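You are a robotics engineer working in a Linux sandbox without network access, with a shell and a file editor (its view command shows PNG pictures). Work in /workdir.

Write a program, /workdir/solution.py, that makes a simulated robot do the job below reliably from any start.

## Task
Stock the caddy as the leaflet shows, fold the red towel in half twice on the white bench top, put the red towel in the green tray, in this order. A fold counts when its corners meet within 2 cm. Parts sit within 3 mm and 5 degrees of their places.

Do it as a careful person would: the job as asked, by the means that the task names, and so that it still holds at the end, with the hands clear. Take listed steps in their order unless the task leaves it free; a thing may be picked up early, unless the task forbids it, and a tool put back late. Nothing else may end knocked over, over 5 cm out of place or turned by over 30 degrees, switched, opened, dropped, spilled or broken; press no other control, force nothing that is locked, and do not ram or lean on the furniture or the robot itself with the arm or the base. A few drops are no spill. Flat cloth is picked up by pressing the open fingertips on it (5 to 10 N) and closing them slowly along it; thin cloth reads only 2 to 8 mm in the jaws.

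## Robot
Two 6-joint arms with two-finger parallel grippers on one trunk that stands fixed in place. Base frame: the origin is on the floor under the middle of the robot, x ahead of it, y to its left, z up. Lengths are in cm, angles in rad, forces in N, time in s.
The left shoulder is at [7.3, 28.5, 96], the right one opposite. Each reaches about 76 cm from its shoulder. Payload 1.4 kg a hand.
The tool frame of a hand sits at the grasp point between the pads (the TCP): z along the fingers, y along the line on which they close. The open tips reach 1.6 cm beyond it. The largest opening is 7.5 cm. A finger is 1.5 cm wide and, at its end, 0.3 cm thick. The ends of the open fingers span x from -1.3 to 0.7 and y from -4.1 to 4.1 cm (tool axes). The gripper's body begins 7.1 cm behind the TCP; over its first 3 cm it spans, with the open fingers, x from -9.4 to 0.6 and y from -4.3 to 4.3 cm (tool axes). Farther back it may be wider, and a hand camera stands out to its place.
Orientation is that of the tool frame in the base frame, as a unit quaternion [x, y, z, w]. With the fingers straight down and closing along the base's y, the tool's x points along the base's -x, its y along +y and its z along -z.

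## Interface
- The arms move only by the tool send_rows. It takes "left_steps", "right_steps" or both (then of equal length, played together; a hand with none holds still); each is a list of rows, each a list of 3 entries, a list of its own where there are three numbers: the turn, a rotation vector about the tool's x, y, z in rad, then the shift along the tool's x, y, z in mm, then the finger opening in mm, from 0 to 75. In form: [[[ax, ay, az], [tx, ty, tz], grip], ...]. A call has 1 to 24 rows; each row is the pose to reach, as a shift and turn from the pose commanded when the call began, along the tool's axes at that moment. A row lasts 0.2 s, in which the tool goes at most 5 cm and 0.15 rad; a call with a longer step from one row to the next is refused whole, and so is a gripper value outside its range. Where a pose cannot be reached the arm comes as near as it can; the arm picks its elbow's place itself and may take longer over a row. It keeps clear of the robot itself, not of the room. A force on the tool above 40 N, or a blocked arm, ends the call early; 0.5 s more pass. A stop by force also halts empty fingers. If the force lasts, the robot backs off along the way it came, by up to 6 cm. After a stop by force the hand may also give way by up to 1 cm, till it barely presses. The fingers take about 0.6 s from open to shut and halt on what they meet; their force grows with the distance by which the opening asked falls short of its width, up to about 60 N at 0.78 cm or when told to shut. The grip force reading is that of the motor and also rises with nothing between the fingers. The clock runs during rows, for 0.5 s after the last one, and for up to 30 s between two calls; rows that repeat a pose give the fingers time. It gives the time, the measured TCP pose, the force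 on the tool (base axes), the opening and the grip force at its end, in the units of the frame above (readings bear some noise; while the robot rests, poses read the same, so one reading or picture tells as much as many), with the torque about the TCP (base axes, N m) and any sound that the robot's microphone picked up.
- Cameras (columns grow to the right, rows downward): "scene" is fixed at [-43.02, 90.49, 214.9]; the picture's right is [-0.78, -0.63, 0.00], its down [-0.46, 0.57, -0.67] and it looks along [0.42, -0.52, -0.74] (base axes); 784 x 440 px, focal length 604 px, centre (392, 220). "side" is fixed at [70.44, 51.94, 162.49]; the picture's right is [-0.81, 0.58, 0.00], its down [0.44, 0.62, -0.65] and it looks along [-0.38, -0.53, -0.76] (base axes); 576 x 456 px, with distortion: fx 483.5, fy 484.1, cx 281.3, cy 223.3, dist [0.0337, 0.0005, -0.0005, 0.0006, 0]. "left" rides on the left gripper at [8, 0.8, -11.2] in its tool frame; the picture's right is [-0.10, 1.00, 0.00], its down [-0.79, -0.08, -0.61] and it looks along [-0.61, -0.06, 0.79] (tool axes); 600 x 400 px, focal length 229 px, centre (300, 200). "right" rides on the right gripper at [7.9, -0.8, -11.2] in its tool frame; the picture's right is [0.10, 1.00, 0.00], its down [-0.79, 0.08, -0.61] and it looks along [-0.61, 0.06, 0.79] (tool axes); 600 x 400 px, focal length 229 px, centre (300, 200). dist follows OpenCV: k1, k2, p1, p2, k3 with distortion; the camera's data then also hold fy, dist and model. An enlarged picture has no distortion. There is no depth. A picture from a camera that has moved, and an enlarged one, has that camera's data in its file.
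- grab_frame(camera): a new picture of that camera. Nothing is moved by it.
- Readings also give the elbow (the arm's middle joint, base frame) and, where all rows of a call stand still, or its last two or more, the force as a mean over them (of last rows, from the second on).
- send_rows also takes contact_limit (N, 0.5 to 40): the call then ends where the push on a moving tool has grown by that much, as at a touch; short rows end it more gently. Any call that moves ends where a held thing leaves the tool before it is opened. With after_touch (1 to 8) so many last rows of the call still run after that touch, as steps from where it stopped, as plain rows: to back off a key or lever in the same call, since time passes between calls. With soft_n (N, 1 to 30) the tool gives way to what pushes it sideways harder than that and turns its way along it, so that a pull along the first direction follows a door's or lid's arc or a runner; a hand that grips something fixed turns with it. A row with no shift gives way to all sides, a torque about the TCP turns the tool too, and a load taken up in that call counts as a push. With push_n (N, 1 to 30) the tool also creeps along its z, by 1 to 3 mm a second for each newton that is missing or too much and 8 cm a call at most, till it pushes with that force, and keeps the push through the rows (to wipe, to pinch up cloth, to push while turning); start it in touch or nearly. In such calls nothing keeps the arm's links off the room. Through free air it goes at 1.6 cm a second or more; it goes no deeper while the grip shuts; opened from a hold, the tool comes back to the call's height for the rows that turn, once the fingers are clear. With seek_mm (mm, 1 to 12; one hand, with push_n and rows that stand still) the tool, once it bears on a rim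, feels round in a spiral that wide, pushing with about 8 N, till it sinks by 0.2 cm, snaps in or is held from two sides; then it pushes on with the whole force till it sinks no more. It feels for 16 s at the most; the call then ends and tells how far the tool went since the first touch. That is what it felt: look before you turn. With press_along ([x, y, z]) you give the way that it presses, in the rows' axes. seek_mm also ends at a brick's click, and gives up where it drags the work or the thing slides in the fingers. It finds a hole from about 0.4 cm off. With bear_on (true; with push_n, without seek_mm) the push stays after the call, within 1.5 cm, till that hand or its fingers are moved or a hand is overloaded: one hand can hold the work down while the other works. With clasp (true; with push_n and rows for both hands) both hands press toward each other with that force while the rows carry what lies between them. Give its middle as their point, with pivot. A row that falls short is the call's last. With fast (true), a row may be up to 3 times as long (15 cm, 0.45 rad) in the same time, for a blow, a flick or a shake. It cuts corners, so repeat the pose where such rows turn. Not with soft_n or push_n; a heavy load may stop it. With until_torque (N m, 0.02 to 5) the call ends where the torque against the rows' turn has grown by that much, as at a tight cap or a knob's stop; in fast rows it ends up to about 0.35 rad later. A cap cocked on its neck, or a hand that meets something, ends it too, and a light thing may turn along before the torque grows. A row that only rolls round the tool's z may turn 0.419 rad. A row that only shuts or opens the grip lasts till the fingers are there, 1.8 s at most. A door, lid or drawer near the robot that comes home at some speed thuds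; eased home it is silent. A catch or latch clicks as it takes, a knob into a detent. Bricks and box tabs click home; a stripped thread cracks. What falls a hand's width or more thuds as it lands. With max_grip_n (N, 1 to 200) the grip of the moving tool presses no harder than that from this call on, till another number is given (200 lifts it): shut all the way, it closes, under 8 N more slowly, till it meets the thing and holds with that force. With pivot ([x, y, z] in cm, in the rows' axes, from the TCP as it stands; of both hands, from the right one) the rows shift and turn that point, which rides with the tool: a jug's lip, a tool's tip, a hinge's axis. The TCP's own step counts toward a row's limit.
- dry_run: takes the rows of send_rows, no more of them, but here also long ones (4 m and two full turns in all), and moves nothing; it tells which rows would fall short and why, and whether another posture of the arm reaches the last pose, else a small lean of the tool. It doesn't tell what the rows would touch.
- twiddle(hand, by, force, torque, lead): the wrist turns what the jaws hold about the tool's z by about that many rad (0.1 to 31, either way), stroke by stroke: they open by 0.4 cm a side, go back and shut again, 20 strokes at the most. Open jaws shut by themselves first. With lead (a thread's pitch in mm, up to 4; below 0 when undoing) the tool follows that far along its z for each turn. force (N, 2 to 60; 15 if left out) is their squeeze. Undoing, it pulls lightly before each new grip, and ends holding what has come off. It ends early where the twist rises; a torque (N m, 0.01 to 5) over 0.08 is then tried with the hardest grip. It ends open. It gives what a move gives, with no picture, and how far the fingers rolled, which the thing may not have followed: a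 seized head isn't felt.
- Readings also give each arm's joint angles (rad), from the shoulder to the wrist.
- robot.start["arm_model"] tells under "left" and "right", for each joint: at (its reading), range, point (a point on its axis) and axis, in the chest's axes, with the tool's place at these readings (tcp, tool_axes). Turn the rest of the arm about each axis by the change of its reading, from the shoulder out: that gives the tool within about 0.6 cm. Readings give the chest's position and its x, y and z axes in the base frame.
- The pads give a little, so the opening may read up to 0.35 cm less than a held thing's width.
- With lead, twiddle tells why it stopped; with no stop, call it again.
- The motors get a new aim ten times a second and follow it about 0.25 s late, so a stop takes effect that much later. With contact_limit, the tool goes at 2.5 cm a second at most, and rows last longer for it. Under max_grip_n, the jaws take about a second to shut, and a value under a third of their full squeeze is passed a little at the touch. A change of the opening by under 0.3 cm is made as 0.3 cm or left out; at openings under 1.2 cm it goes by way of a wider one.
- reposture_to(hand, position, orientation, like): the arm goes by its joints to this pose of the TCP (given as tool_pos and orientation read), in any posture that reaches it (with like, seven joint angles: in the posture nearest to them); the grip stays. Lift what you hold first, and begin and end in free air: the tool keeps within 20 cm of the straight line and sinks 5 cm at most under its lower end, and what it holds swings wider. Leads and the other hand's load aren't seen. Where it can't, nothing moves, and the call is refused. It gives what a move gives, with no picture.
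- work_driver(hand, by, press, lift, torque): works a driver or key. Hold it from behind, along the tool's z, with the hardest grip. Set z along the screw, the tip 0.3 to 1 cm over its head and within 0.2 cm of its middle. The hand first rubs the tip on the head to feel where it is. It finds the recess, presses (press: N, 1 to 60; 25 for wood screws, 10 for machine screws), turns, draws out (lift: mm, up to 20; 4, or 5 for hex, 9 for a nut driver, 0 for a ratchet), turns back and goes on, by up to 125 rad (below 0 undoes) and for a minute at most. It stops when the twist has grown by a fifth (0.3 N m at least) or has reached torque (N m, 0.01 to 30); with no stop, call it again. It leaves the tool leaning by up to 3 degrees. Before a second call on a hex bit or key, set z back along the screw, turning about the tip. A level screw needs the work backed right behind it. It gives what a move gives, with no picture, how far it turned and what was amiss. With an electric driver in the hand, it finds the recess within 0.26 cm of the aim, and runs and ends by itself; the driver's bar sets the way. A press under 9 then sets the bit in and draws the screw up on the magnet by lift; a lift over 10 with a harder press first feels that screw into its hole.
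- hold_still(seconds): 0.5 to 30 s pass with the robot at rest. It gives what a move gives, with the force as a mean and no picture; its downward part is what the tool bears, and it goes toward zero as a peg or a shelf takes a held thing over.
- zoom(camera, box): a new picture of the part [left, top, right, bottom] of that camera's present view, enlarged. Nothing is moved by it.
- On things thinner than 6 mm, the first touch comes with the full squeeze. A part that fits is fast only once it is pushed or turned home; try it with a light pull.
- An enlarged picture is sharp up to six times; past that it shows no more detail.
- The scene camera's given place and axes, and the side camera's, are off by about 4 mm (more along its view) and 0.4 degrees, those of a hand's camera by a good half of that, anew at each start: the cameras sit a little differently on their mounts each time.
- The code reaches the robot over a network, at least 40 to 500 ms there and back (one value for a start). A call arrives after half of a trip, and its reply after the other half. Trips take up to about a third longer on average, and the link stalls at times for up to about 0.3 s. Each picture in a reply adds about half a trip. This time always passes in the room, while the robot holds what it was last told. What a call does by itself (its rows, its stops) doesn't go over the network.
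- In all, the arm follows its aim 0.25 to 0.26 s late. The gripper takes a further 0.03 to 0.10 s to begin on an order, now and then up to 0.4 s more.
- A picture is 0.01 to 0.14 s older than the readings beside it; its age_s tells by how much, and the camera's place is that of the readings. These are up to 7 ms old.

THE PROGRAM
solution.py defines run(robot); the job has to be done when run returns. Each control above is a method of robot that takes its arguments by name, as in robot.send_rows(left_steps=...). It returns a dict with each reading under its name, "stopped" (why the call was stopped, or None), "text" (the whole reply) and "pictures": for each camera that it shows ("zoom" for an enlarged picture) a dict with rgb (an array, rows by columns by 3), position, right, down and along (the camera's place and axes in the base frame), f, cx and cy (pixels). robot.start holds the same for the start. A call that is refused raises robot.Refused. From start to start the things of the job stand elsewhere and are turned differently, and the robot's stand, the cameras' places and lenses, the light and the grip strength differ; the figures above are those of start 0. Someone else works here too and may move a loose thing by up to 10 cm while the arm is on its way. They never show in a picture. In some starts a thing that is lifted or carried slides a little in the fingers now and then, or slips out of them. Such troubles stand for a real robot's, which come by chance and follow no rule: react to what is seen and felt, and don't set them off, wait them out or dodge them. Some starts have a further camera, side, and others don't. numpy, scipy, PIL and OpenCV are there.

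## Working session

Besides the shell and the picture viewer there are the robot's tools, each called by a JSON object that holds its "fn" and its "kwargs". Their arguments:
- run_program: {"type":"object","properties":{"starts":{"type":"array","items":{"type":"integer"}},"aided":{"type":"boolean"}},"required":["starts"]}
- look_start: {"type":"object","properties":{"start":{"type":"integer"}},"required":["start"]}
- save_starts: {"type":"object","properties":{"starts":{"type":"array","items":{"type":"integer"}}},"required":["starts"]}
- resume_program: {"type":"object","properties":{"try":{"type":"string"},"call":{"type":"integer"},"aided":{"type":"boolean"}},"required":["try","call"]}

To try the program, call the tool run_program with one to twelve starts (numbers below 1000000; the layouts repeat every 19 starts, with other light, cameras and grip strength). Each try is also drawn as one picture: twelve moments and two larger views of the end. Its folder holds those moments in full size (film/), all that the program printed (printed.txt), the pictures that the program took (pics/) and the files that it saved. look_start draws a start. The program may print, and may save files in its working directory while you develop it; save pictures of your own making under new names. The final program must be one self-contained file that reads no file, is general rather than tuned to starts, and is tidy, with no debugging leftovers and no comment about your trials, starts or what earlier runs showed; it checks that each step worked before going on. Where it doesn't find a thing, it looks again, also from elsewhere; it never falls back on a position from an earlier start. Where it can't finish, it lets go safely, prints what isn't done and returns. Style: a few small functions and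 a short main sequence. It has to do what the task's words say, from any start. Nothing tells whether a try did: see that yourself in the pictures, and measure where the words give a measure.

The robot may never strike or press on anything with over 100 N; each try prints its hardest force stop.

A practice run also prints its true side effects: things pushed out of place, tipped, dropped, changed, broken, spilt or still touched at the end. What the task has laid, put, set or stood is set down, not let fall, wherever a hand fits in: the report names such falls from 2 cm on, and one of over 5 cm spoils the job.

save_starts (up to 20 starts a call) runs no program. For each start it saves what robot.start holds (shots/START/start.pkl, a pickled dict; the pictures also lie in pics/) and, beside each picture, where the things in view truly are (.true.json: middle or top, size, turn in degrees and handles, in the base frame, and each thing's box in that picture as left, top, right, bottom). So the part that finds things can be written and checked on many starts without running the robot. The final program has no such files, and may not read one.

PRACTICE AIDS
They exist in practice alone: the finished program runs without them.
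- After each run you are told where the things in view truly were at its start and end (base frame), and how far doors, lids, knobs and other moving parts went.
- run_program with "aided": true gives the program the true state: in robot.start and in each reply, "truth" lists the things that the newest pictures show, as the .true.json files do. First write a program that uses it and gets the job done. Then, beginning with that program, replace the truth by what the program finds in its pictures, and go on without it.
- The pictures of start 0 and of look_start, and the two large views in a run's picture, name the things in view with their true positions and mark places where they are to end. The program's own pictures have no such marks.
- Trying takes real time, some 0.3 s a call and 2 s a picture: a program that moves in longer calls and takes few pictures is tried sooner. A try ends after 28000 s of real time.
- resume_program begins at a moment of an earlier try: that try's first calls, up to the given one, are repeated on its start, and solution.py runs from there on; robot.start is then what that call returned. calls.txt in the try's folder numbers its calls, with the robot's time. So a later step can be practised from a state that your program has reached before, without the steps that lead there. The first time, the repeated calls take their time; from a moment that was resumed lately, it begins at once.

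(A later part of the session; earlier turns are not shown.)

```bash
cd /workdir; wc -l src/*.py dev/*.py; cat dev/build.sh; cat dev/tab.py; cat dev/xlog.py; cat dev/wr.py
```

```text
   154 src/a_geometry.py
   214 src/b_vision.py
   163 src/c_rig.py
   178 src/d_items.py
   114 src/e_survey.py
    54 src/f_plan.py
   234 src/g_stock.py
   105 src/i_cloth.py
    36 dev/cols.py
    41 dev/e1.py
    24 dev/e2.py
   160 dev/e3.py
   121 dev/e4.py
   104 dev/e5.py
   116 dev/e6.py
    31 dev/e6d.py
   105 dev/e7.py
    60 dev/fit0.py
    32 dev/fit1.py
    12 dev/fr.py
    21 dev/hand.py
    39 dev/kin0.py
    22 dev/lib.py
    56 dev/mock.py
    22 dev/prof.py
    21 dev/prof2.py
    25 dev/prof3.py
    35 dev/prof4.py
     7 dev/q1.py
    13 dev/q2.py
     7 dev/q3.py
    16 dev/q4.py
    20 dev/q5.py
     8 dev/q6.py
    26 dev/q7.py
     7 dev/q8.py
    17 dev/s1.py
    45 dev/s2.py
    36 dev/s3.py
    14 dev/show.py
  1249 dev/sol_e5.py
  1294 dev/sol_e6.py
  1403 dev/sol_e7.py
     9 dev/t1.py
    17 dev/t2.py
    13 dev/t3.py
    17 dev/t4.py
    22 dev/t5.py
    20 dev/t6.py
     6 dev/t7.py
    14 dev/t8.py
     5 dev/tab.py
    27 dev/util.py
    24 dev/vw.py
    11 dev/wall.py
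    51 dev/wr.py
    55 dev/x0.py
    26 dev/xlog.py
  6778 total
#!/bin/bash
# build.sh [extra dev files...]
cd /workdir; cat src/[a-y]_*.py "$@" > solution.py; python3 -m py_compile solution.py && wc -l solution.py

TAB={0: {'key': [18.6, -63.1, 27.3, -1.2], 'B': [56.6, -3.0], 'items': {'horn': [(30.0), (-32.8), -91], 'lotion': [(25.6), (-50.3), -70], 'spray': [(26.9), (-41.4), 83], 'teal': [(27.7), (-61.5), 25], 'grey': [(34.0), (-41.8), -172], 'pink': [(46.4), (-61.5), 135], 'green': [(42.3), (-55.6), -11], 'blue': [(32.7), (-23.3), 120], 'yellow': [(28.1), (-11.9), 60]}}, 1: {'key': [27.3, -28.6, 27.4, 3.6], 'B': [56.6, 12.0], 'items': {'horn': [(31.9), (-45.5), 51], 'lotion': [(21.0), (-13.1), 132], 'spray': [(34.0), (-18.1), 9], 'teal': [(27.1), (-26.3), -124], 'grey': [(41.7), (-40.7), -91], 'pink': [(33.5), (-11.1), -7], 'green': [(28.3), (-39.0), -82], 'blue': [(27.7), (-13.0), 26], 'yellow': [(35.7), (-31.1), -2]}}, 2: {'key': [22.9, -49.6, 26.9, 5.2], 'B': [71.6, 12.0], 'items': {'horn': [(48.0), (-41.0), 88], 'lotion': [(49.1), (-34.8), -12], 'spray': [(47.1), (-13.6), 175], 'teal': [(39.2), (-48.1), 17], 'grey': [(39.2), (-31.9), 84], 'pink': [(62.1), (-49.0), -8], 'green': [(55.6), (-39.8), 12], 'blue': [(45.9), (-5.2), -127], 'yellow': [(49.4), (-23.3), 102]}}, 3: {'key': [18.4, -53.0, 27.2, -1.2], 'B': [61.6, 2.0], 'items': {'horn': [(55.0), (-50.5), 172], 'lotion': [(29.5), (-40.5), 24], 'spray': [(45.0), (-17.4), -109], 'teal': [(36.3), (-56.0), 77], 'grey': [(47.0), (-56.2), 116], 'pink': [(32.8), (-22.7), 156], 'green': [(37.0), (-50.9), -92], 'blue': [(39.1), (-26.4), 19], 'yellow': [(38.3), (-15.5), -67]}}, 4: {'key': [30.6, -32.9, 27.3, -2.3], 'B': [61.6, 2.0], 'items': {'horn': [(37.5), (-29.0), 48], 'lotion': [(36.4), (-40.8), 5], 'spray': [(29.6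), (-12.5), -106], 'teal': [(28.7), (-48.3), 0], 'grey': [(37.2), (-52.1), 45], 'pink': [(29.3), (-36.3), 68], 'green': [(34.3), (-62.0), -73], 'blue': [(34.5), (-21.0), -96], 'yellow': [(30.7), (-29.6), 125]}}, 5: {'key': [31.2, -24.2, 26.6, 5.8], 'B': [61.6, 7.0], 'items': {'horn': [(38.7), (-37.9), -74], 'lotion': [(38.5), (-25.9), 95], 'spray': [(44.7), (-14.1), 159], 'teal': [(30.8), (-43.3), 126], 'grey': [(35.2), (-52.4), -131], 'pink': [(49.6), (-49.6), -18], 'green': [(33.3), (-15.6), 16], 'blue': [(27.7), (-24.2), 117], 'yellow': [(32.7), (-25.5), 169]}}, 6: {'key': [31.9, -27.9, 27.1, 4.3], 'B': [56.6, 7.0], 'items': {'horn': [(52.7), (-9.4), -138], 'lotion': [(33.6), (-32.4), -38], 'spray': [(33.2), (-19.5), -14], 'teal': [(36.1), (-45.8), -72], 'grey': [(24.0), (-39.0), -68], 'pink': [(24.5), (-21.3), 156], 'green': [(50.5), (-49.9), 159], 'blue': [(27.6), (-53.3), 44], 'yellow': [(37.5), (-13.0), -108]}}, 7: {'key': [31.6, -23.7, 26.8, 5.2], 'B': [56.6, 7.0], 'items': {'horn': [(27.5), (-32.1), 8], 'lotion': [(25.0), (-56.0), -102], 'spray': [(32.9), (-12.7), 144], 'teal': [(43.5), (-47.1), -90], 'grey': [(29.0), (-45.0), 0], 'pink': [(38.2), (-56.7), 26], 'green': [(42.7), (-10.5), 98], 'blue': [(32.9), (-36.7), 84], 'yellow': [(34.0), (-31.5), 18]}}, 8: {'key': [32.8, -42.1, 27.2, -1.1], 'B': [61.6, 2.0], 'items': {'horn': [(29.0), (-46.8), -79], 'lotion': [(36.5), (-45.5), 136], 'spray': [(38.5), (-36.2), -6], 'teal': [(36.0), (-61.1), -173], 'grey': [(56.2), (-54.5), -70], 'pink': [(38.1), (-23.6), -40], 'green': [(29.3), (-53.4), 101], 'blue': [(30.0), (-27.1), -144], 'yellow': [(31.9), (-14.2), -4]}}, 9: {'key': [18.9, -52.4, 27.3, 0.5], 'B': [66.6, 7.0], 'items': {'horn': [(38.7), (-54.1), 17], 'lotion': [(44.3), (-31.6), 8], 'spray': [(50.0), (-12.8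), -105], 'teal': [(41.9), (-38.0), -102], 'grey': [(31.9), (-51.6), -177], 'pink': [(36.2), (-12.0), 4], 'green': [(34.7), (-39.4), -173], 'blue': [(35.2), (-21.0), -15], 'yellow': [(44.3), (-44.9), 107]}}, 10: {'key': [31.1, -24.3, 27.4, 0.4], 'B': [61.6, 2.0], 'items': {'horn': [(28.8), (-60.0), 118], 'lotion': [(52.1), (-59.4), 71], 'spray': [(50.1), (-20.1), 112], 'teal': [(38.3), (-58.1), -145], 'grey': [(40.2), (-19.9), -88], 'pink': [(39.7), (-37.2), -13], 'green': [(30.4), (-12.8), 93], 'blue': [(37.6), (-25.9), -116], 'yellow': [(29.7), (-37.1), -48]}}, 11: {'key': [29.1, -26.6, 27.2, -1.7], 'B': [61.6, 2.0], 'items': {'horn': [(51.3), (-61.4), -146], 'lotion': [(44.9), (-54.1), -5], 'spray': [(38.9), (-37.5), 25], 'teal': [(30.8), (-56.2), 113], 'grey': [(31.0), (-40.0), 177], 'pink': [(31.1), (-29.6), 145], 'green': [(37.1), (-17.5), -15], 'blue': [(35.8), (-45.1), 71], 'yellow': [(33.7), (-10.9), 102]}}, 12: {'key': [31.2, -24.1, 27.2, 2.9], 'B': [66.6, 7.0], 'items': {'horn': [(42.2), (-22.7), -50], 'lotion': [(35.0), (-12.1), 73], 'spray': [(42.6), (-30.6), -67], 'teal': [(45.6), (-51.7), 90], 'grey': [(40.3), (-58.3), 72], 'pink': [(35.9), (-35.8), 61], 'green': [(35.3), (-28.2), 158], 'blue': [(50.8), (-46.2), -93], 'yellow': [(37.1), (-48.0), -41]}}, 13: {'key': [33.3, -30.7, 27.2, 2.8], 'B': [56.6, 7.0], 'items': {'horn': [(28.4), (-21.9), 170], 'lotion': [(40.6), (-50.0), -158], 'spray': [(23.3), (-49.1), -165], 'teal': [(32.1), (-54.2), -48], 'grey': [(33.5), (-30.5), -22], 'pink': [(34.5), (-19.9), -81], 'green': [(34.4), (-43.9), -80], 'blue': [(49.9), (-11.2), -121], 'yellow': [(33.0), (-13.4), -16]}}, 14: {'key': [25.7, -59.0, 27.3, 1.6], 'B': [66.6, 7.0], 'items': {'horn': [(43.3), (-12.6), -76], 'lotion': [(63.1), (-47.1), -62], 'spray': [(32.6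), (-24.3), -74], 'teal': [(37.0), (-44.2), -137], 'grey': [(43.4), (-34.7), 33], 'pink': [(39.0), (-52.4), -111], 'green': [(43.8), (-57.8), -73], 'blue': [(36.6), (-15.2), -129], 'yellow': [(38.9), (-26.7), 27]}}, 15: {'key': [27.7, -36.6, 27.2, -1.4], 'B': [66.6, -3.0], 'items': {'horn': [(57.0), (-63.2), 73], 'lotion': [(35.2), (-32.7), 76], 'spray': [(35.6), (-14.5), -118], 'teal': [(36.3), (-60.8), 124], 'grey': [(36.0), (-50.8), -126], 'pink': [(39.8), (-26.4), 168], 'green': [(45.7), (-47.6), -2], 'blue': [(54.3), (-21.0), 175], 'yellow': [(38.8), (-39.4), -130]}}, 16: {'key': [20.7, -51.6, 27.1, 1.4], 'B': [56.6, 7.0], 'items': {'horn': [(51.3), (-45.5), 90], 'lotion': [(32.7), (-38.0), -81], 'spray': [(26.2), (-16.4), -179], 'teal': [(27.7), (-54.2), -154], 'grey': [(43.6), (-16.1), -86], 'pink': [(27.1), (-33.9), -90], 'green': [(35.8), (-52.7), -21], 'blue': [(41.2), (-47.2), -76], 'yellow': [(33.7), (-16.4), 103]}}, 17: {'key': [35.0, -35.4, 27.4, 0.7], 'B': [61.6, 2.0], 'items': {'horn': [(35.2), (-17.7), -84], 'lotion': [(38.5), (-33.1), 144], 'spray': [(29.7), (-41.1), 156], 'teal': [(31.2), (-61.4), 34], 'grey': [(38.1), (-50.7), -80], 'pink': [(31.3), (-31.1), 103], 'green': [(38.9), (-59.4), 39], 'blue': [(41.7), (-17.2), 22], 'yellow': [(29.2), (-18.4), -101]}}, 18: {'key': [27.8, -33.7, 27.4, -0.7], 'B': [51.6, 7.0], 'items': {'horn': [(35.5), (-13.9), 126], 'lotion': [(28.3), (-29.0), 47], 'spray': [(19.9), (-27.5), -169], 'teal': [(21.9), (-47.6), 77], 'grey': [(39.0), (-49.3), -44], 'pink': [(25.2), (-20.4), -154], 'green': [(23.0), (-56.3), 30], 'blue': [(28.0), (-41.5), 125], 'yellow': [(21.7), (-15.3), 113]}}}
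def layout(robot):
    k=np.array(robot.start['right_tool_pos'][:2]+robot.start['left_tool_pos'][:2])
    return min(TAB,key=lambda s:norm(k-TAB[s]['key']))


# ---- development only
import pickle, time, os, traceback
np.set_printoptions(precision=2, suppress=True, linewidth=200)
_Rig = Rig
class Rig(_Rig):
    def __init__(s, robot):
        _Rig.__init__(s, robot); s.n = 0; s.tag = ''; s.t0 = time.time(); s.truth = robot.start.get('truth', []); s.extra = {}
    def view(s, camera, picture):
        v = _Rig.view(s, camera, picture)
        p = dict(picture); p['rgb'] = None
        with open('views.pkl', 'ab') as f:
            pickle.dump(dict(n=s.n, tag=s.tag, cam=camera, pic=p, png=cv2.imencode('.png', picture['rgb'])[1], T=v.T, white=v.white, errors=s.errors.copy(), doubt=s.doubt.copy(), mounts=s.mounts,
                             now={k: x for k, x in s.now.items() if k not in ('pictures', 'arm_model')}, truth=s.now.get('truth'), extra=dict(s.extra), at={h: s.at(h) for h in SIDE}), f)
        s.n += 1
        return v
    def send(s, paths, openings=None, **o):
        r = _Rig.send(s, paths, openings, **o)
        if r: s.say('STOP', r[:110])
        for l in s.now['text'].split('\n'):
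            if 'out of reach' in l or 'sound' in l or 'heard' in l: s.say('NOTE', l[:5], l[-110:], s.tag)
        if getattr(s,'trace',None): s.traced.append(s.trace())
        return r
    def say(s, *a):
        with open('log.txt','a') as f: print(f"[{s.now['t']:.0f} {time.time()-s.t0:.0f} p{s.n}]", *a, file=f)

KIND={'horn':'signal horn','lotion':'sun lotion bottle','spray':'sting spray can','teal':'lesson wax block','grey':'lesson wax block'}
def true_rel(rig,name):
    "true centre of the nearest such item, relative to its seat's centre, in the true caddy frame"
    tr=rig.now.get('truth') or [];c=[t for t in tr if t['name']=='lesson caddy' and 'centre' in t]
    if c: rig.tc=standing(c[0]['centre'],c[0]['yaw']+90,77)
    c=[t for t in tr if t['name']==KIND.get(name,'face zinc stick')]
    if not c or not hasattr(rig,'tc'): return None
    f=lambda t:apply(inv(rig.tc),t['centre'])-[*POCKETS[name][:2],height(name)/2]
    t=min(c,key=lambda t:norm(f(t)[:2]));return f(t),t['tilt']
def wrap(fn,before=None,after=None):
    f=globals()[fn]
    def g(*a,**k):
        if before: before(*a,**k)
        r=f(*a,**k)
        if after: after(r,*a,**k)
        return r
    globals()[fn]=g
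def _tag(t):
    def b(rig,name=None,*a,**k): rig.tag=t;rig.extra['name']=name if isinstance(name,str) else None
    return b
wrap('survey',_tag('survey'),lambda r,rig,names:rig.say('survey',{k:v[:2,3].round(1).tolist() for k,v in r.items()}))
def _tk(rig,name,things): rig.tag='take';rig.extra=dict(name=name,things=dict(things))
wrap('take',_tk,lambda r,rig,name,things:rig.say('take',name,r is not None,rig.width('right'),rig.now['right_gripper_force'],'moved',(things[name]-rig.extra['things'][name])[:2,3],'tilt',round(np.degrees(np.arcsin(-rig.at('right')[2,0])))))
def _sb(rig,held,filled): rig.tag='sight';rig.extra.update(name=held.name,item=held.pose,first=held.first,filled=list(filled))
def _sa(r,rig,held,filled):
    if not r: return rig.say('  sight NO CADDY')
    name=held.name;I=inv(seat(rig,name,0))@held.at();t=true_rel(rig,name)
    rig.say('  sight',name,'foot',foot(rig,held),'dheld',(held.pose-held.first)[:3,3],round(angle_between(held.pose,held.first),1),'err',t and apply(I,UP*height(name)/2)-UP*height(name)/2-t[0],'tilt',round(np.degrees(np.arccos(min(I[2,2],1))),1),t and t[1])
wrap('sight',_sb,_sa)
def _lb(rig,held,aim): rig.trace=lambda:foot(rig,held);rig.traced=[]
def _la(r,rig,held,aim): rig.trace=None;rig.say('  lower',r,held.name,len(rig.traced),' '.join(str(v) for v in rig.traced[-5:]),'true',true_rel(rig,held.name))
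wrap('lower_in',_lb,_la)
wrap('is_seated',_tag('seated'),lambda r,rig,name:rig.say('  seated',r,true_rel(rig,name)))
wrap('refind_caddy',lambda rig,*a:rig.say('REFIND'))

wrap('look_again',None,lambda r,rig,name,T:rig.say('LOOKAGAIN',name,None if r is None else (r-T)[:2,3]))
wrap('put_back',lambda rig,name,g:rig.say('PUTBACK',name))

_slip=Held.slip
def _sl(s,view):
    r=_slip(s,view);x=twist(r)
    if norm(x*[10,10,10,1,1,1])>.25: s.rig.say('  SLID',s.name,x)
    return r
Held.slip=_sl
_mv=Rig.move
def _m(s,*a,**k):
    r=_mv(s,*a,**k)
    if r and 'blocked' in r: s.say('BLOCKED',s.tag,traceback.extract_stack()[-2].name,traceback.extract_stack()[-3].name)
    return r
Rig.move=_m
```

```bash
cd /workdir; cat src/a_geometry.py src/b_vision.py
```

```text
"""Stock the caddy as the leaflet shows, fold the red towel twice and lay it in the green tray.

Lengths are in cm, in the base frame. A pose is a 4x4 matrix.
"""
import cv2
import numpy as np
from numpy.linalg import inv, norm
from scipy import ndimage, optimize
from scipy.spatial.transform import Rotation

BENCH = 74.0
UP = np.array([0.0, 0.0, 1.0])
SIDE = {"left": 1, "right": -1}


class Failed(Exception):
    """A step could not be done."""


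# ---------------------------------------------------------------- geometry

def pose(place=(0, 0, 0), turn=(0, 0, 0)):
    """A pose from a place and a rotation vector or matrix."""
    T = np.eye(4)
    T[:3, 3] = place
    T[:3, :3] = turn if np.ndim(turn) == 2 else cv2.Rodrigues(np.array(turn, float))[0]
    return T


def twist(T):
    """The rotation vector and the shift of a pose."""
    return np.r_[Rotation.from_matrix(T[:3, :3]).as_rotvec(), T[:3, 3]]


def nudged(T, step):
    return T @ pose(step[3:], step[:3])


def shifted(T, by):
    return pose(by) @ T


def turned(T, turn, pivot):
    """The pose turned about a point by a rotation vector in base axes."""
    return pose(pivot, turn) @ shifted(T, np.negative(pivot))


def raised(T, z):
    return shifted(T, UP * (z - T[2, 3]))


def angle_between(A, B):
    return np.degrees(norm(twist(inv(A) @ B)[:3]))


def apply(T, points):
    return np.asarray(points, float) @ T[:3, :3].T + T[:3, 3]


def unit(v):
    return v / (norm(v, axis=-1, keepdims=True) + 1e-9)


def heading(v):
    return np.degrees(np.arctan2(v[1], v[0]))


def ray(angle):
    return np.stack([np.cos(np.radians(angle)), np.sin(np.radians(angle))], -1)


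def standing(xy, yaw=0.0, z=BENCH):
    return pose([xy[0], xy[1], z], UP * np.radians(yaw))


def tool(place, yaw=0.0, tilt=0.0, lean=0.0):
    """A tool pose: fingers down, camera looking along yaw, tips swung forward by tilt and sideways by lean."""
    R = Rotation.from_euler("ZYX", [yaw, -tilt, lean], degrees=True).as_matrix()
    return pose(place, R @ np.diag([-1.0, 1.0, -1.0]))


def grid(*axes):
    return np.stack(np.meshgrid(*axes, indexing="ij"), -1)


# ---------------------------------------------------------------- arm model

SHOULDER, UPPER, FORE, WRIST, TCP = 2.0, 26.4, (24.5, 6.0), 7.4, (4.4, 0.0, 16.63)
JOINT_LOW = np.array([-2.5, -1.45, 0.6, -1.48, 0.15, -1.97])
JOINT_HIGH = np.array([2.5, 2.0, 2.8, 1.48, 3.0, 1.97])
FOOT = {hand: pose((6, 30 * side, 96)) for hand, side in SIDE.items()}


def forward(q):
    """The tool's pose from the arm's foot, for joints swing, shoulder, elbow, pitch, side and roll."""
    T = pose(turn=(0, 0, q[0])) @ pose((SHOULDER, 0, 0), (0, q[1], 0))
    T = T @ pose((0, 0, UPPER), (0, q[2] - np.pi / 2, 0)) @ pose((FORE[0], 0, FORE[1]), (0, q[3], 0))
    T = T @ pose((WRIST, 0, 0), (0, 0, q[4] - np.pi / 2)) @ pose(turn=(0, np.pi / 2, 0))
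    return T @ pose(turn=(0, 0, q[5])) @ pose(TCP)


def inverse(T):
    """The joints for a tool pose from the arm's foot; beyond its reach the elbow is straight."""
    x, z = T[:3, 0], T[:3, 2]
    wrist = apply(T, np.negative(TCP))
    swing = np.arctan2(wrist[1], wrist[0])
    out = np.array([np.cos(swing), np.sin(swing), 0])
    pitch = np.arctan2(-z[2], z @ out)
    side = np.arcsin(np.clip(z[1] * out[0] - z[0] * out[1], -1, 1))
    far = np.hypot(*wrist[:2]) - SHOULDER - WRIST * np.cos(pitch)
    high = wrist[2] + WRIST * np.sin(pitch)
    fore = np.hypot(*FORE)
    bend = np.arccos(np.clip((far ** 2 + high ** 2 - UPPER ** 2 - fore ** 2) / (2 * UPPER * fore), -1, 1))
    shoulder = np.arctan2(far, high) - np.arctan2(fore * np.sin(bend), UPPER + fore * np.cos(bend))
    elbow = bend + np.arctan2(FORE[1], FORE[0])
    under = -np.sin(pitch) * out - np.cos(pitch) * UP
    roll = np.arctan2(np.linalg.det([x, z, under]), x @ under)
    return np.array([swing, shoulder, elbow, pitch - shoulder - elbow + np.pi / 2, np.pi / 2 + side, roll])


def joints(hand, T):
    return inverse(inv(FOOT[hand]) @ T)


def reachable(hand, T, slack=0.0):
    q = joints(hand, T)
    return bool((q > JOINT_LOW - slack).all() and (q < JOINT_HIGH + slack).all())


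def within_reach(hand, T, most=70, pivot=None, slacks=(0.0, 0.08)):
    """The pose with the fingers swung away from the arm's foot, or toward it, just far enough to reach it."""
    axis = np.cross(unit((T[:3, 3] - FOOT[hand][:3, 3]) * [1, 1, 0]), UP)
    for slack in slacks:
        for angle in np.radians(sorted(np.arange(-(most // 3) * 1.5, most + 1, 1.5), key=abs)):
            swung = turned(T, angle * axis, T[:3, 3] if pivot is None else pivot)
            if reachable(hand, swung, slack):
                return swung
    raise Failed(f"{T[:3, 3].round()} is out of the {hand} hand's reach")


def finger_points(opening, side):
    z = np.arange(1.6, -6.3, -0.65)
    front = np.interp(-z, [-1.6, 3.1, 4.9], [-0.7, -4.6, -9.2])
    thick = np.interp(-z, [-1.6, 6.2], [0.35, 2.9])
    return np.array([(x, side * (opening / 2 + t), at) for at, f, full in zip(z, front, thick)
                     for x in np.linspace(f, 0.6, int(2.6 - f / 1.2)) for t in (0, full)])


def hand_points(hand, opening):
    """Points over the fingers, the palm and the camera, in the tool's frame."""
    palm = grid(np.linspace(-9.4, 0.6, 9), np.linspace(-4.3, 4.3, 9), [-6.2, -9.5]).reshape(-1, 3)
    camera = grid([6.3, 8, 9.7], np.array([-1.4, 0, 1.4]) + 0.8 * SIDE[hand], [-9.5, -11.2, -12.9]).reshape(-1, 3)
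    stalk = grid(np.arange(1, 7), [0], [-11.5]).reshape(-1, 3)
    return np.concatenate([finger_points(opening, -1), finger_points(opening, 1), palm, camera, stalk])


# ---------------------------------------------------------------- pictures

# Colours as (red over green, blue over yellow), in logarithms against the bench top, with their spread.
COLOURS = {"horn": (1.05, -0.65, 0.2), "lotion": (0.62, -1.1, 0.16), "spray": (0.3, 0.55, 0.2),
           "teal": (-0.7, 0.45, 0.17), "grey": (-0.09, 0.2, 0.09), "pink": (0.48, 0.04, 0.12),
           "green": (-0.55, -0.08, 0.18), "blue": (-0.4, 0.7, 0.17), "yellow": (0.17, -1.15, 0.16),
           "towel": (0.55, -0.25, 0.22), "tray": (-0.45, -0.08, 0.18)}


def camera_pose(picture):
    axes = np.stack([picture["right"], picture["down"], picture["along"]], 1)
    return pose(picture["position"], Rotation.from_matrix(axes).as_matrix())


class View:
    """A picture with its camera's pose."""

    def __init__(self, camera, picture, T, white):
        self.camera, self.rgb = camera, picture["rgb"].astype(np.float32)
        self.read, self.T, self.f = camera_pose(picture), T, picture["f"]
        self.centre = np.array([picture["cx"], picture["cy"]])
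        self.size = np.array(self.rgb.shape[1::-1])
        self.white = self.bench_colour() if white is None else white
        r, g, b = np.log((cv2.GaussianBlur(self.rgb, (0, 0), 0.7) + 15) / (self.white + 15)).transpose(2, 0, 1).astype(np.float32)
        self.hue, self.light = np.dstack([r - g, b - (r + g) / 2]), (r + g + b) / 3
        self.tones = np.dstack([self.hue, self.light])
        self.maps, self.free = {}, np.ones(self.light.shape, np.uint8)

    def bench_colour(self):
        uv = self.project(grid(np.arange(36, 70), np.arange(-55, 56), [BENCH])[:, :, 0])
        seen = self.sample(self.rgb, uv).reshape(-1, 3)
        pale = seen[(seen.min(1) > 0.6 * seen.max(1)) & (seen.mean(1) > 70)]
        return np.median(pale if len(pale) > 20 else self.rgb.reshape(-1, 3), 0)

    def project(self, points):
        p = apply(inv(self.T), points)
        return self.centre + self.f * p[..., :2] / np.maximum(p[..., 2:], 0.5)

    def rays(self, uv):
        d = (np.asarray(uv) - self.centre) / self.f
        return np.concatenate([d, np.ones_like(d[..., :1])], -1) @ self.T[:3, :3].T

    def on_level(self, uv, z):
        d = self.rays(uv)
        return self.T[:3, 3] + d * (z - self.T[2, 3]) / np.minimum(d[..., 2:], -0.01)

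    def inside(self, uv, margin=2):
        return ((uv > margin) & (uv < self.size - margin)).all(-1)

    def hide(self, points):
        """Mark the part of the picture that a convex thing covers."""
        cv2.fillConvexPoly(self.free, cv2.convexHull(np.clip(self.project(points), -2e4, 2e4).astype(np.int32)), 0)

    def hide_hand(self, from_camera, opening):
        palm = grid([-9.4, 1.2], [-4.6, 4.6], [-6.0, -13.0]).reshape(-1, 3)
        for part in (finger_points(opening, -1), finger_points(opening, 1), palm):
            self.hide(apply(self.T @ from_camera, part))

    def clear(self, uv):
        u, v = np.moveaxis(np.clip(uv, 0, self.size - 1).astype(int), -1, 0)
        return self.inside(uv) & (self.free[v, u] > 0)

    @staticmethod
    def sample(image, uv):
        return cv2.remap(image, np.clip(uv - 0.5, -9e3, 9e3).astype(np.float32), None, cv2.INTER_LINEAR)

    def like(self, colour):
        """For each pixel, how much it looks like the colour, from 0 to 1."""
        if colour == "pale" and colour not in self.maps:
            self.maps[colour] = np.clip(2.2 - norm(self.hue, axis=2) / 0.2, 0, 1) * np.clip(self.light * 4 + 3, 0, 1)
        if colour not in self.maps:
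            *hue, spread = COLOURS[colour]
            u = unit(np.array(hue))
            along, across = self.hue @ u / norm(hue), self.hue @ [-u[1], u[0]]
            alike = np.clip((along - 0.3) / 0.4, 0, 1) * np.exp(-0.5 * (across / spread) ** 2)
            if colour == "grey":
                alike *= np.clip(3.2 - along, 0, 1) * np.clip((self.light + 1.15) / 0.2, 0, 1)
            self.maps[colour] = alike.astype(np.float32)
        return self.maps[colour]


def find_edges(view, colour, uv, normal, reach):
    """Along each normal, the distance in pixels to where the colour ends, and how plain that edge is."""
    steps = np.arange(-np.ceil(reach) - 4, np.ceil(reach) + 4.1, 0.5)
    line = uv[:, None] + normal[:, None] * steps[:, None]
    aside = normal[:, None, ::-1] * [1, -1]
    rgb = sum(view.sample(view.rgb, line + k * aside) for k in (-1, 0, 1)) / (3 * view.white.mean())
    sharp = norm(ndimage.gaussian_filter1d(rgb, 1.6, 1, order=1), axis=2)
    if colour:
        fall = -ndimage.gaussian_filter1d(view.sample(view.like(colour), line), 4, 1, order=1)
        score = np.clip(fall * 14, 0, 1) * sharp
    else:
        score = sharp
    k = (score * np.exp(-0.5 * (steps / reach) ** 2))[:, 8:-8].argmax(1) + 8
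    rows = np.arange(len(uv))
    a, b, c = (sharp[rows, k + i] for i in (-1, 0, 1))
    fine = np.clip((a - c) / np.minimum(2 * (a - 2 * b + c), -1e-6), -1.5, 1.5)
    plain = np.clip(score[rows, k] / 0.012 - 0.3, 0, 1) * view.inside(line[:, 0]) * view.inside(line[:, -1])
    return steps[k] + fine / 2, plain


def fit_outline(view, outline, T0, prior, reach, guess=None):
    """Refine a thing's pose T0 from its edges, which lie within reach of where the guess puts them.

    outline(eye) gives (colour, points, outward normals) in the thing's frame; prior is the covariance
    of a twist in that frame. Returns the twist, its covariance and the share of the edges that fit.
    """
    x = np.zeros(6) if guess is None else twist(inv(T0) @ guess)
    known = inv(prior + 1e-10 * np.eye(6))
    scale = view.f / norm(view.T[:3, 3] - T0[:3, 3])
    blur = max(0.6, view.f / 700)
    for width in np.geomspace(max(reach * scale, 3), 2.5 * blur, 6):
        T = nudged(T0, x)
        points, found, normals, weights = [], [], [], []
        for colour, P, N in outline(apply(inv(T), view.T[:3, 3])):
            uv = view.project(apply(T, P[:, 0]))
            if not view.inside(uv).any():
                continue
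            normal = unit(view.project(apply(T, P[:, 1])) - uv)[:, ::-1] * [1, -1]
            normal *= np.sign(((view.project(apply(T, P[:, 0] + 0.02 * N)) - uv) * normal).sum(1, keepdims=True))
            off, plain = find_edges(view, colour, uv, normal, width)
            keep = view.inside(uv, 6) & view.clear(uv + 3 * normal) & view.clear(uv - 3 * normal)
            points.append(P[keep, 0])
            found.append((uv + normal * off[:, None])[keep])
            normals.append(normal[keep])
            weights.append(plain[keep])
        if sum(map(len, points)) < 10:
            return x * 0, prior, 0.0
        points, found, normals, weights = map(np.concatenate, (points, found, normals, weights))

        def miss(x):
            return ((view.project(apply(nudged(T0, x), points)) - found) * normals).sum(1)

        J = np.stack([(miss(x + d) - miss(x)) / 1e-4 for d in 1e-4 * np.eye(6)], 1)
        noise = max(blur, width / 3) ** 2 * max(1, len(points) / 40)
        for _ in range(5):
            r = miss(x)
            w = weights / (1 + (r / (0.35 * width)) ** 2) ** 2 / noise
            information = J.T @ (J * w[:, None]) + known
            x = x - np.linalg.solve(information, J.T @ (w * r) + known @ x)
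    return x, inv(information), float(np.mean(weights * (abs(miss(x)) < 2 * blur)))


# ---------------------------------------------------------------- the caddy

# Pockets in the leaflet's order: place in the caddy's frame (on its top, x toward the back row) and radius.
POCKETS = {"spray": (6.2, -7.0, 1.85), "lotion": (6.2, 0.0, 2.35), "horn": (6.2, 7.0, 2.1),
           "grey": (0.0, -5.0, None), "teal": (0.0, 5.0, None),
           "yellow": (-5.8, -8.1, 1.4), "blue": (-5.8, -2.7, 1.4), "green": (-5.8, 2.7, 1.4), "pink": (-5.8, 8.1, 1.4)}
CADDY, SLOT, RIM, POCKET_DEPTH, WOOD = (9.5, 11.0, 3.0), (1.2, 4.2), 0.4, 2.2, (0.17, -0.35)


def rim(name, out):
    """Points round a pocket, that far out from its edge, and their outward normals."""
    x, y, radius = POCKETS[name]
    if radius:
        N = np.c_[ray(np.arange(0, 360, 12)), np.zeros(30)]
        return [x, y, 0] + N * (radius + out), N
    long = [(s * (SLOT[0] + out), t, 0, s, 0, 0) for s in (-1, 1) for t in np.linspace(-3.9, 3.9, 12)]
    short = [(t, s * (SLOT[1] + out), 0, 0, s, 0) for s in (-1, 1) for t in np.linspace(-0.9, 0.9, 5)]
    both = np.array(long + short)
    return [x, y, 0] + both[:, :3], both[:, 3:]


def segments(points, along):
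    """Short pieces of an edge: each point with a second one a little farther along the edge."""
    return np.stack([points, points + 0.02 * np.asarray(along)], 1)


def rims_outline(names):
    parts = []
    for name in names:
        (inner, N), (outer, _) = rim(name, 0), rim(name, RIM)
        along = np.cross(np.r_[N, N], UP)
        parts.append((name, segments(np.r_[inner, outer], along), np.r_[-N, N]))
    return lambda eye: parts


def caddy_template(filled, yaw, cell):
    """The caddy from above, in hue and lightness, with a strip of bench round it."""
    axis = np.arange(-12.5, 12.51, cell)
    p = grid(axis, axis) @ standing((0, 0), yaw)[:2, :2]
    image = np.zeros((len(axis), len(axis), 3), np.float32)
    image[(abs(p) < CADDY[:2]).all(-1)] = (*WOOD, -0.2)
    for name, (x, y, radius) in POCKETS.items():
        out = norm(p - (x, y), axis=-1) - radius if radius else (abs(p - (x, y)) - SLOT).max(-1)
        image[out < RIM] = (*COLOURS[name][:2], -0.5)
        if name not in filled:
            image[out < 0] = (*WOOD, -0.8)
    return image


def search_caddy(view, filled, near, span, yaws):
    """The caddy's pose where it fits the picture best, and how well it does."""
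    cell = 0.25

    def detail(image):
        return cv2.GaussianBlur(image, (0, 0), 0.3 / cell) - 0.8 * cv2.GaussianBlur(image, (0, 0), 1.5 / cell)

    axis = np.arange(-span - 12.5, span + 12.51, cell)
    plane = grid(near[0] + axis, near[1] + axis, [BENCH + CADDY[2]])[:, :, 0]
    uv = view.project(plane)
    seen = detail(view.sample(view.tones, uv)) * view.clear(uv)[..., None]
    seen = (np.tanh(seen * 3) + 0.01 * np.sin(plane * 9)).astype(np.float32)
    best = -1.0, None
    for yaw in yaws:
        template = np.tanh(detail(caddy_template(filled, yaw, cell)) * 3)
        score = cv2.matchTemplate(seen, template, cv2.TM_CCOEFF_NORMED)
        i, j = np.add(np.unravel_index(score.argmax(), score.shape), len(template) // 2)
        if score.max() > best[0]:
            best = float(score.max()), standing(plane[i, j], yaw, BENCH + CADDY[2])
    return best[::-1]
```

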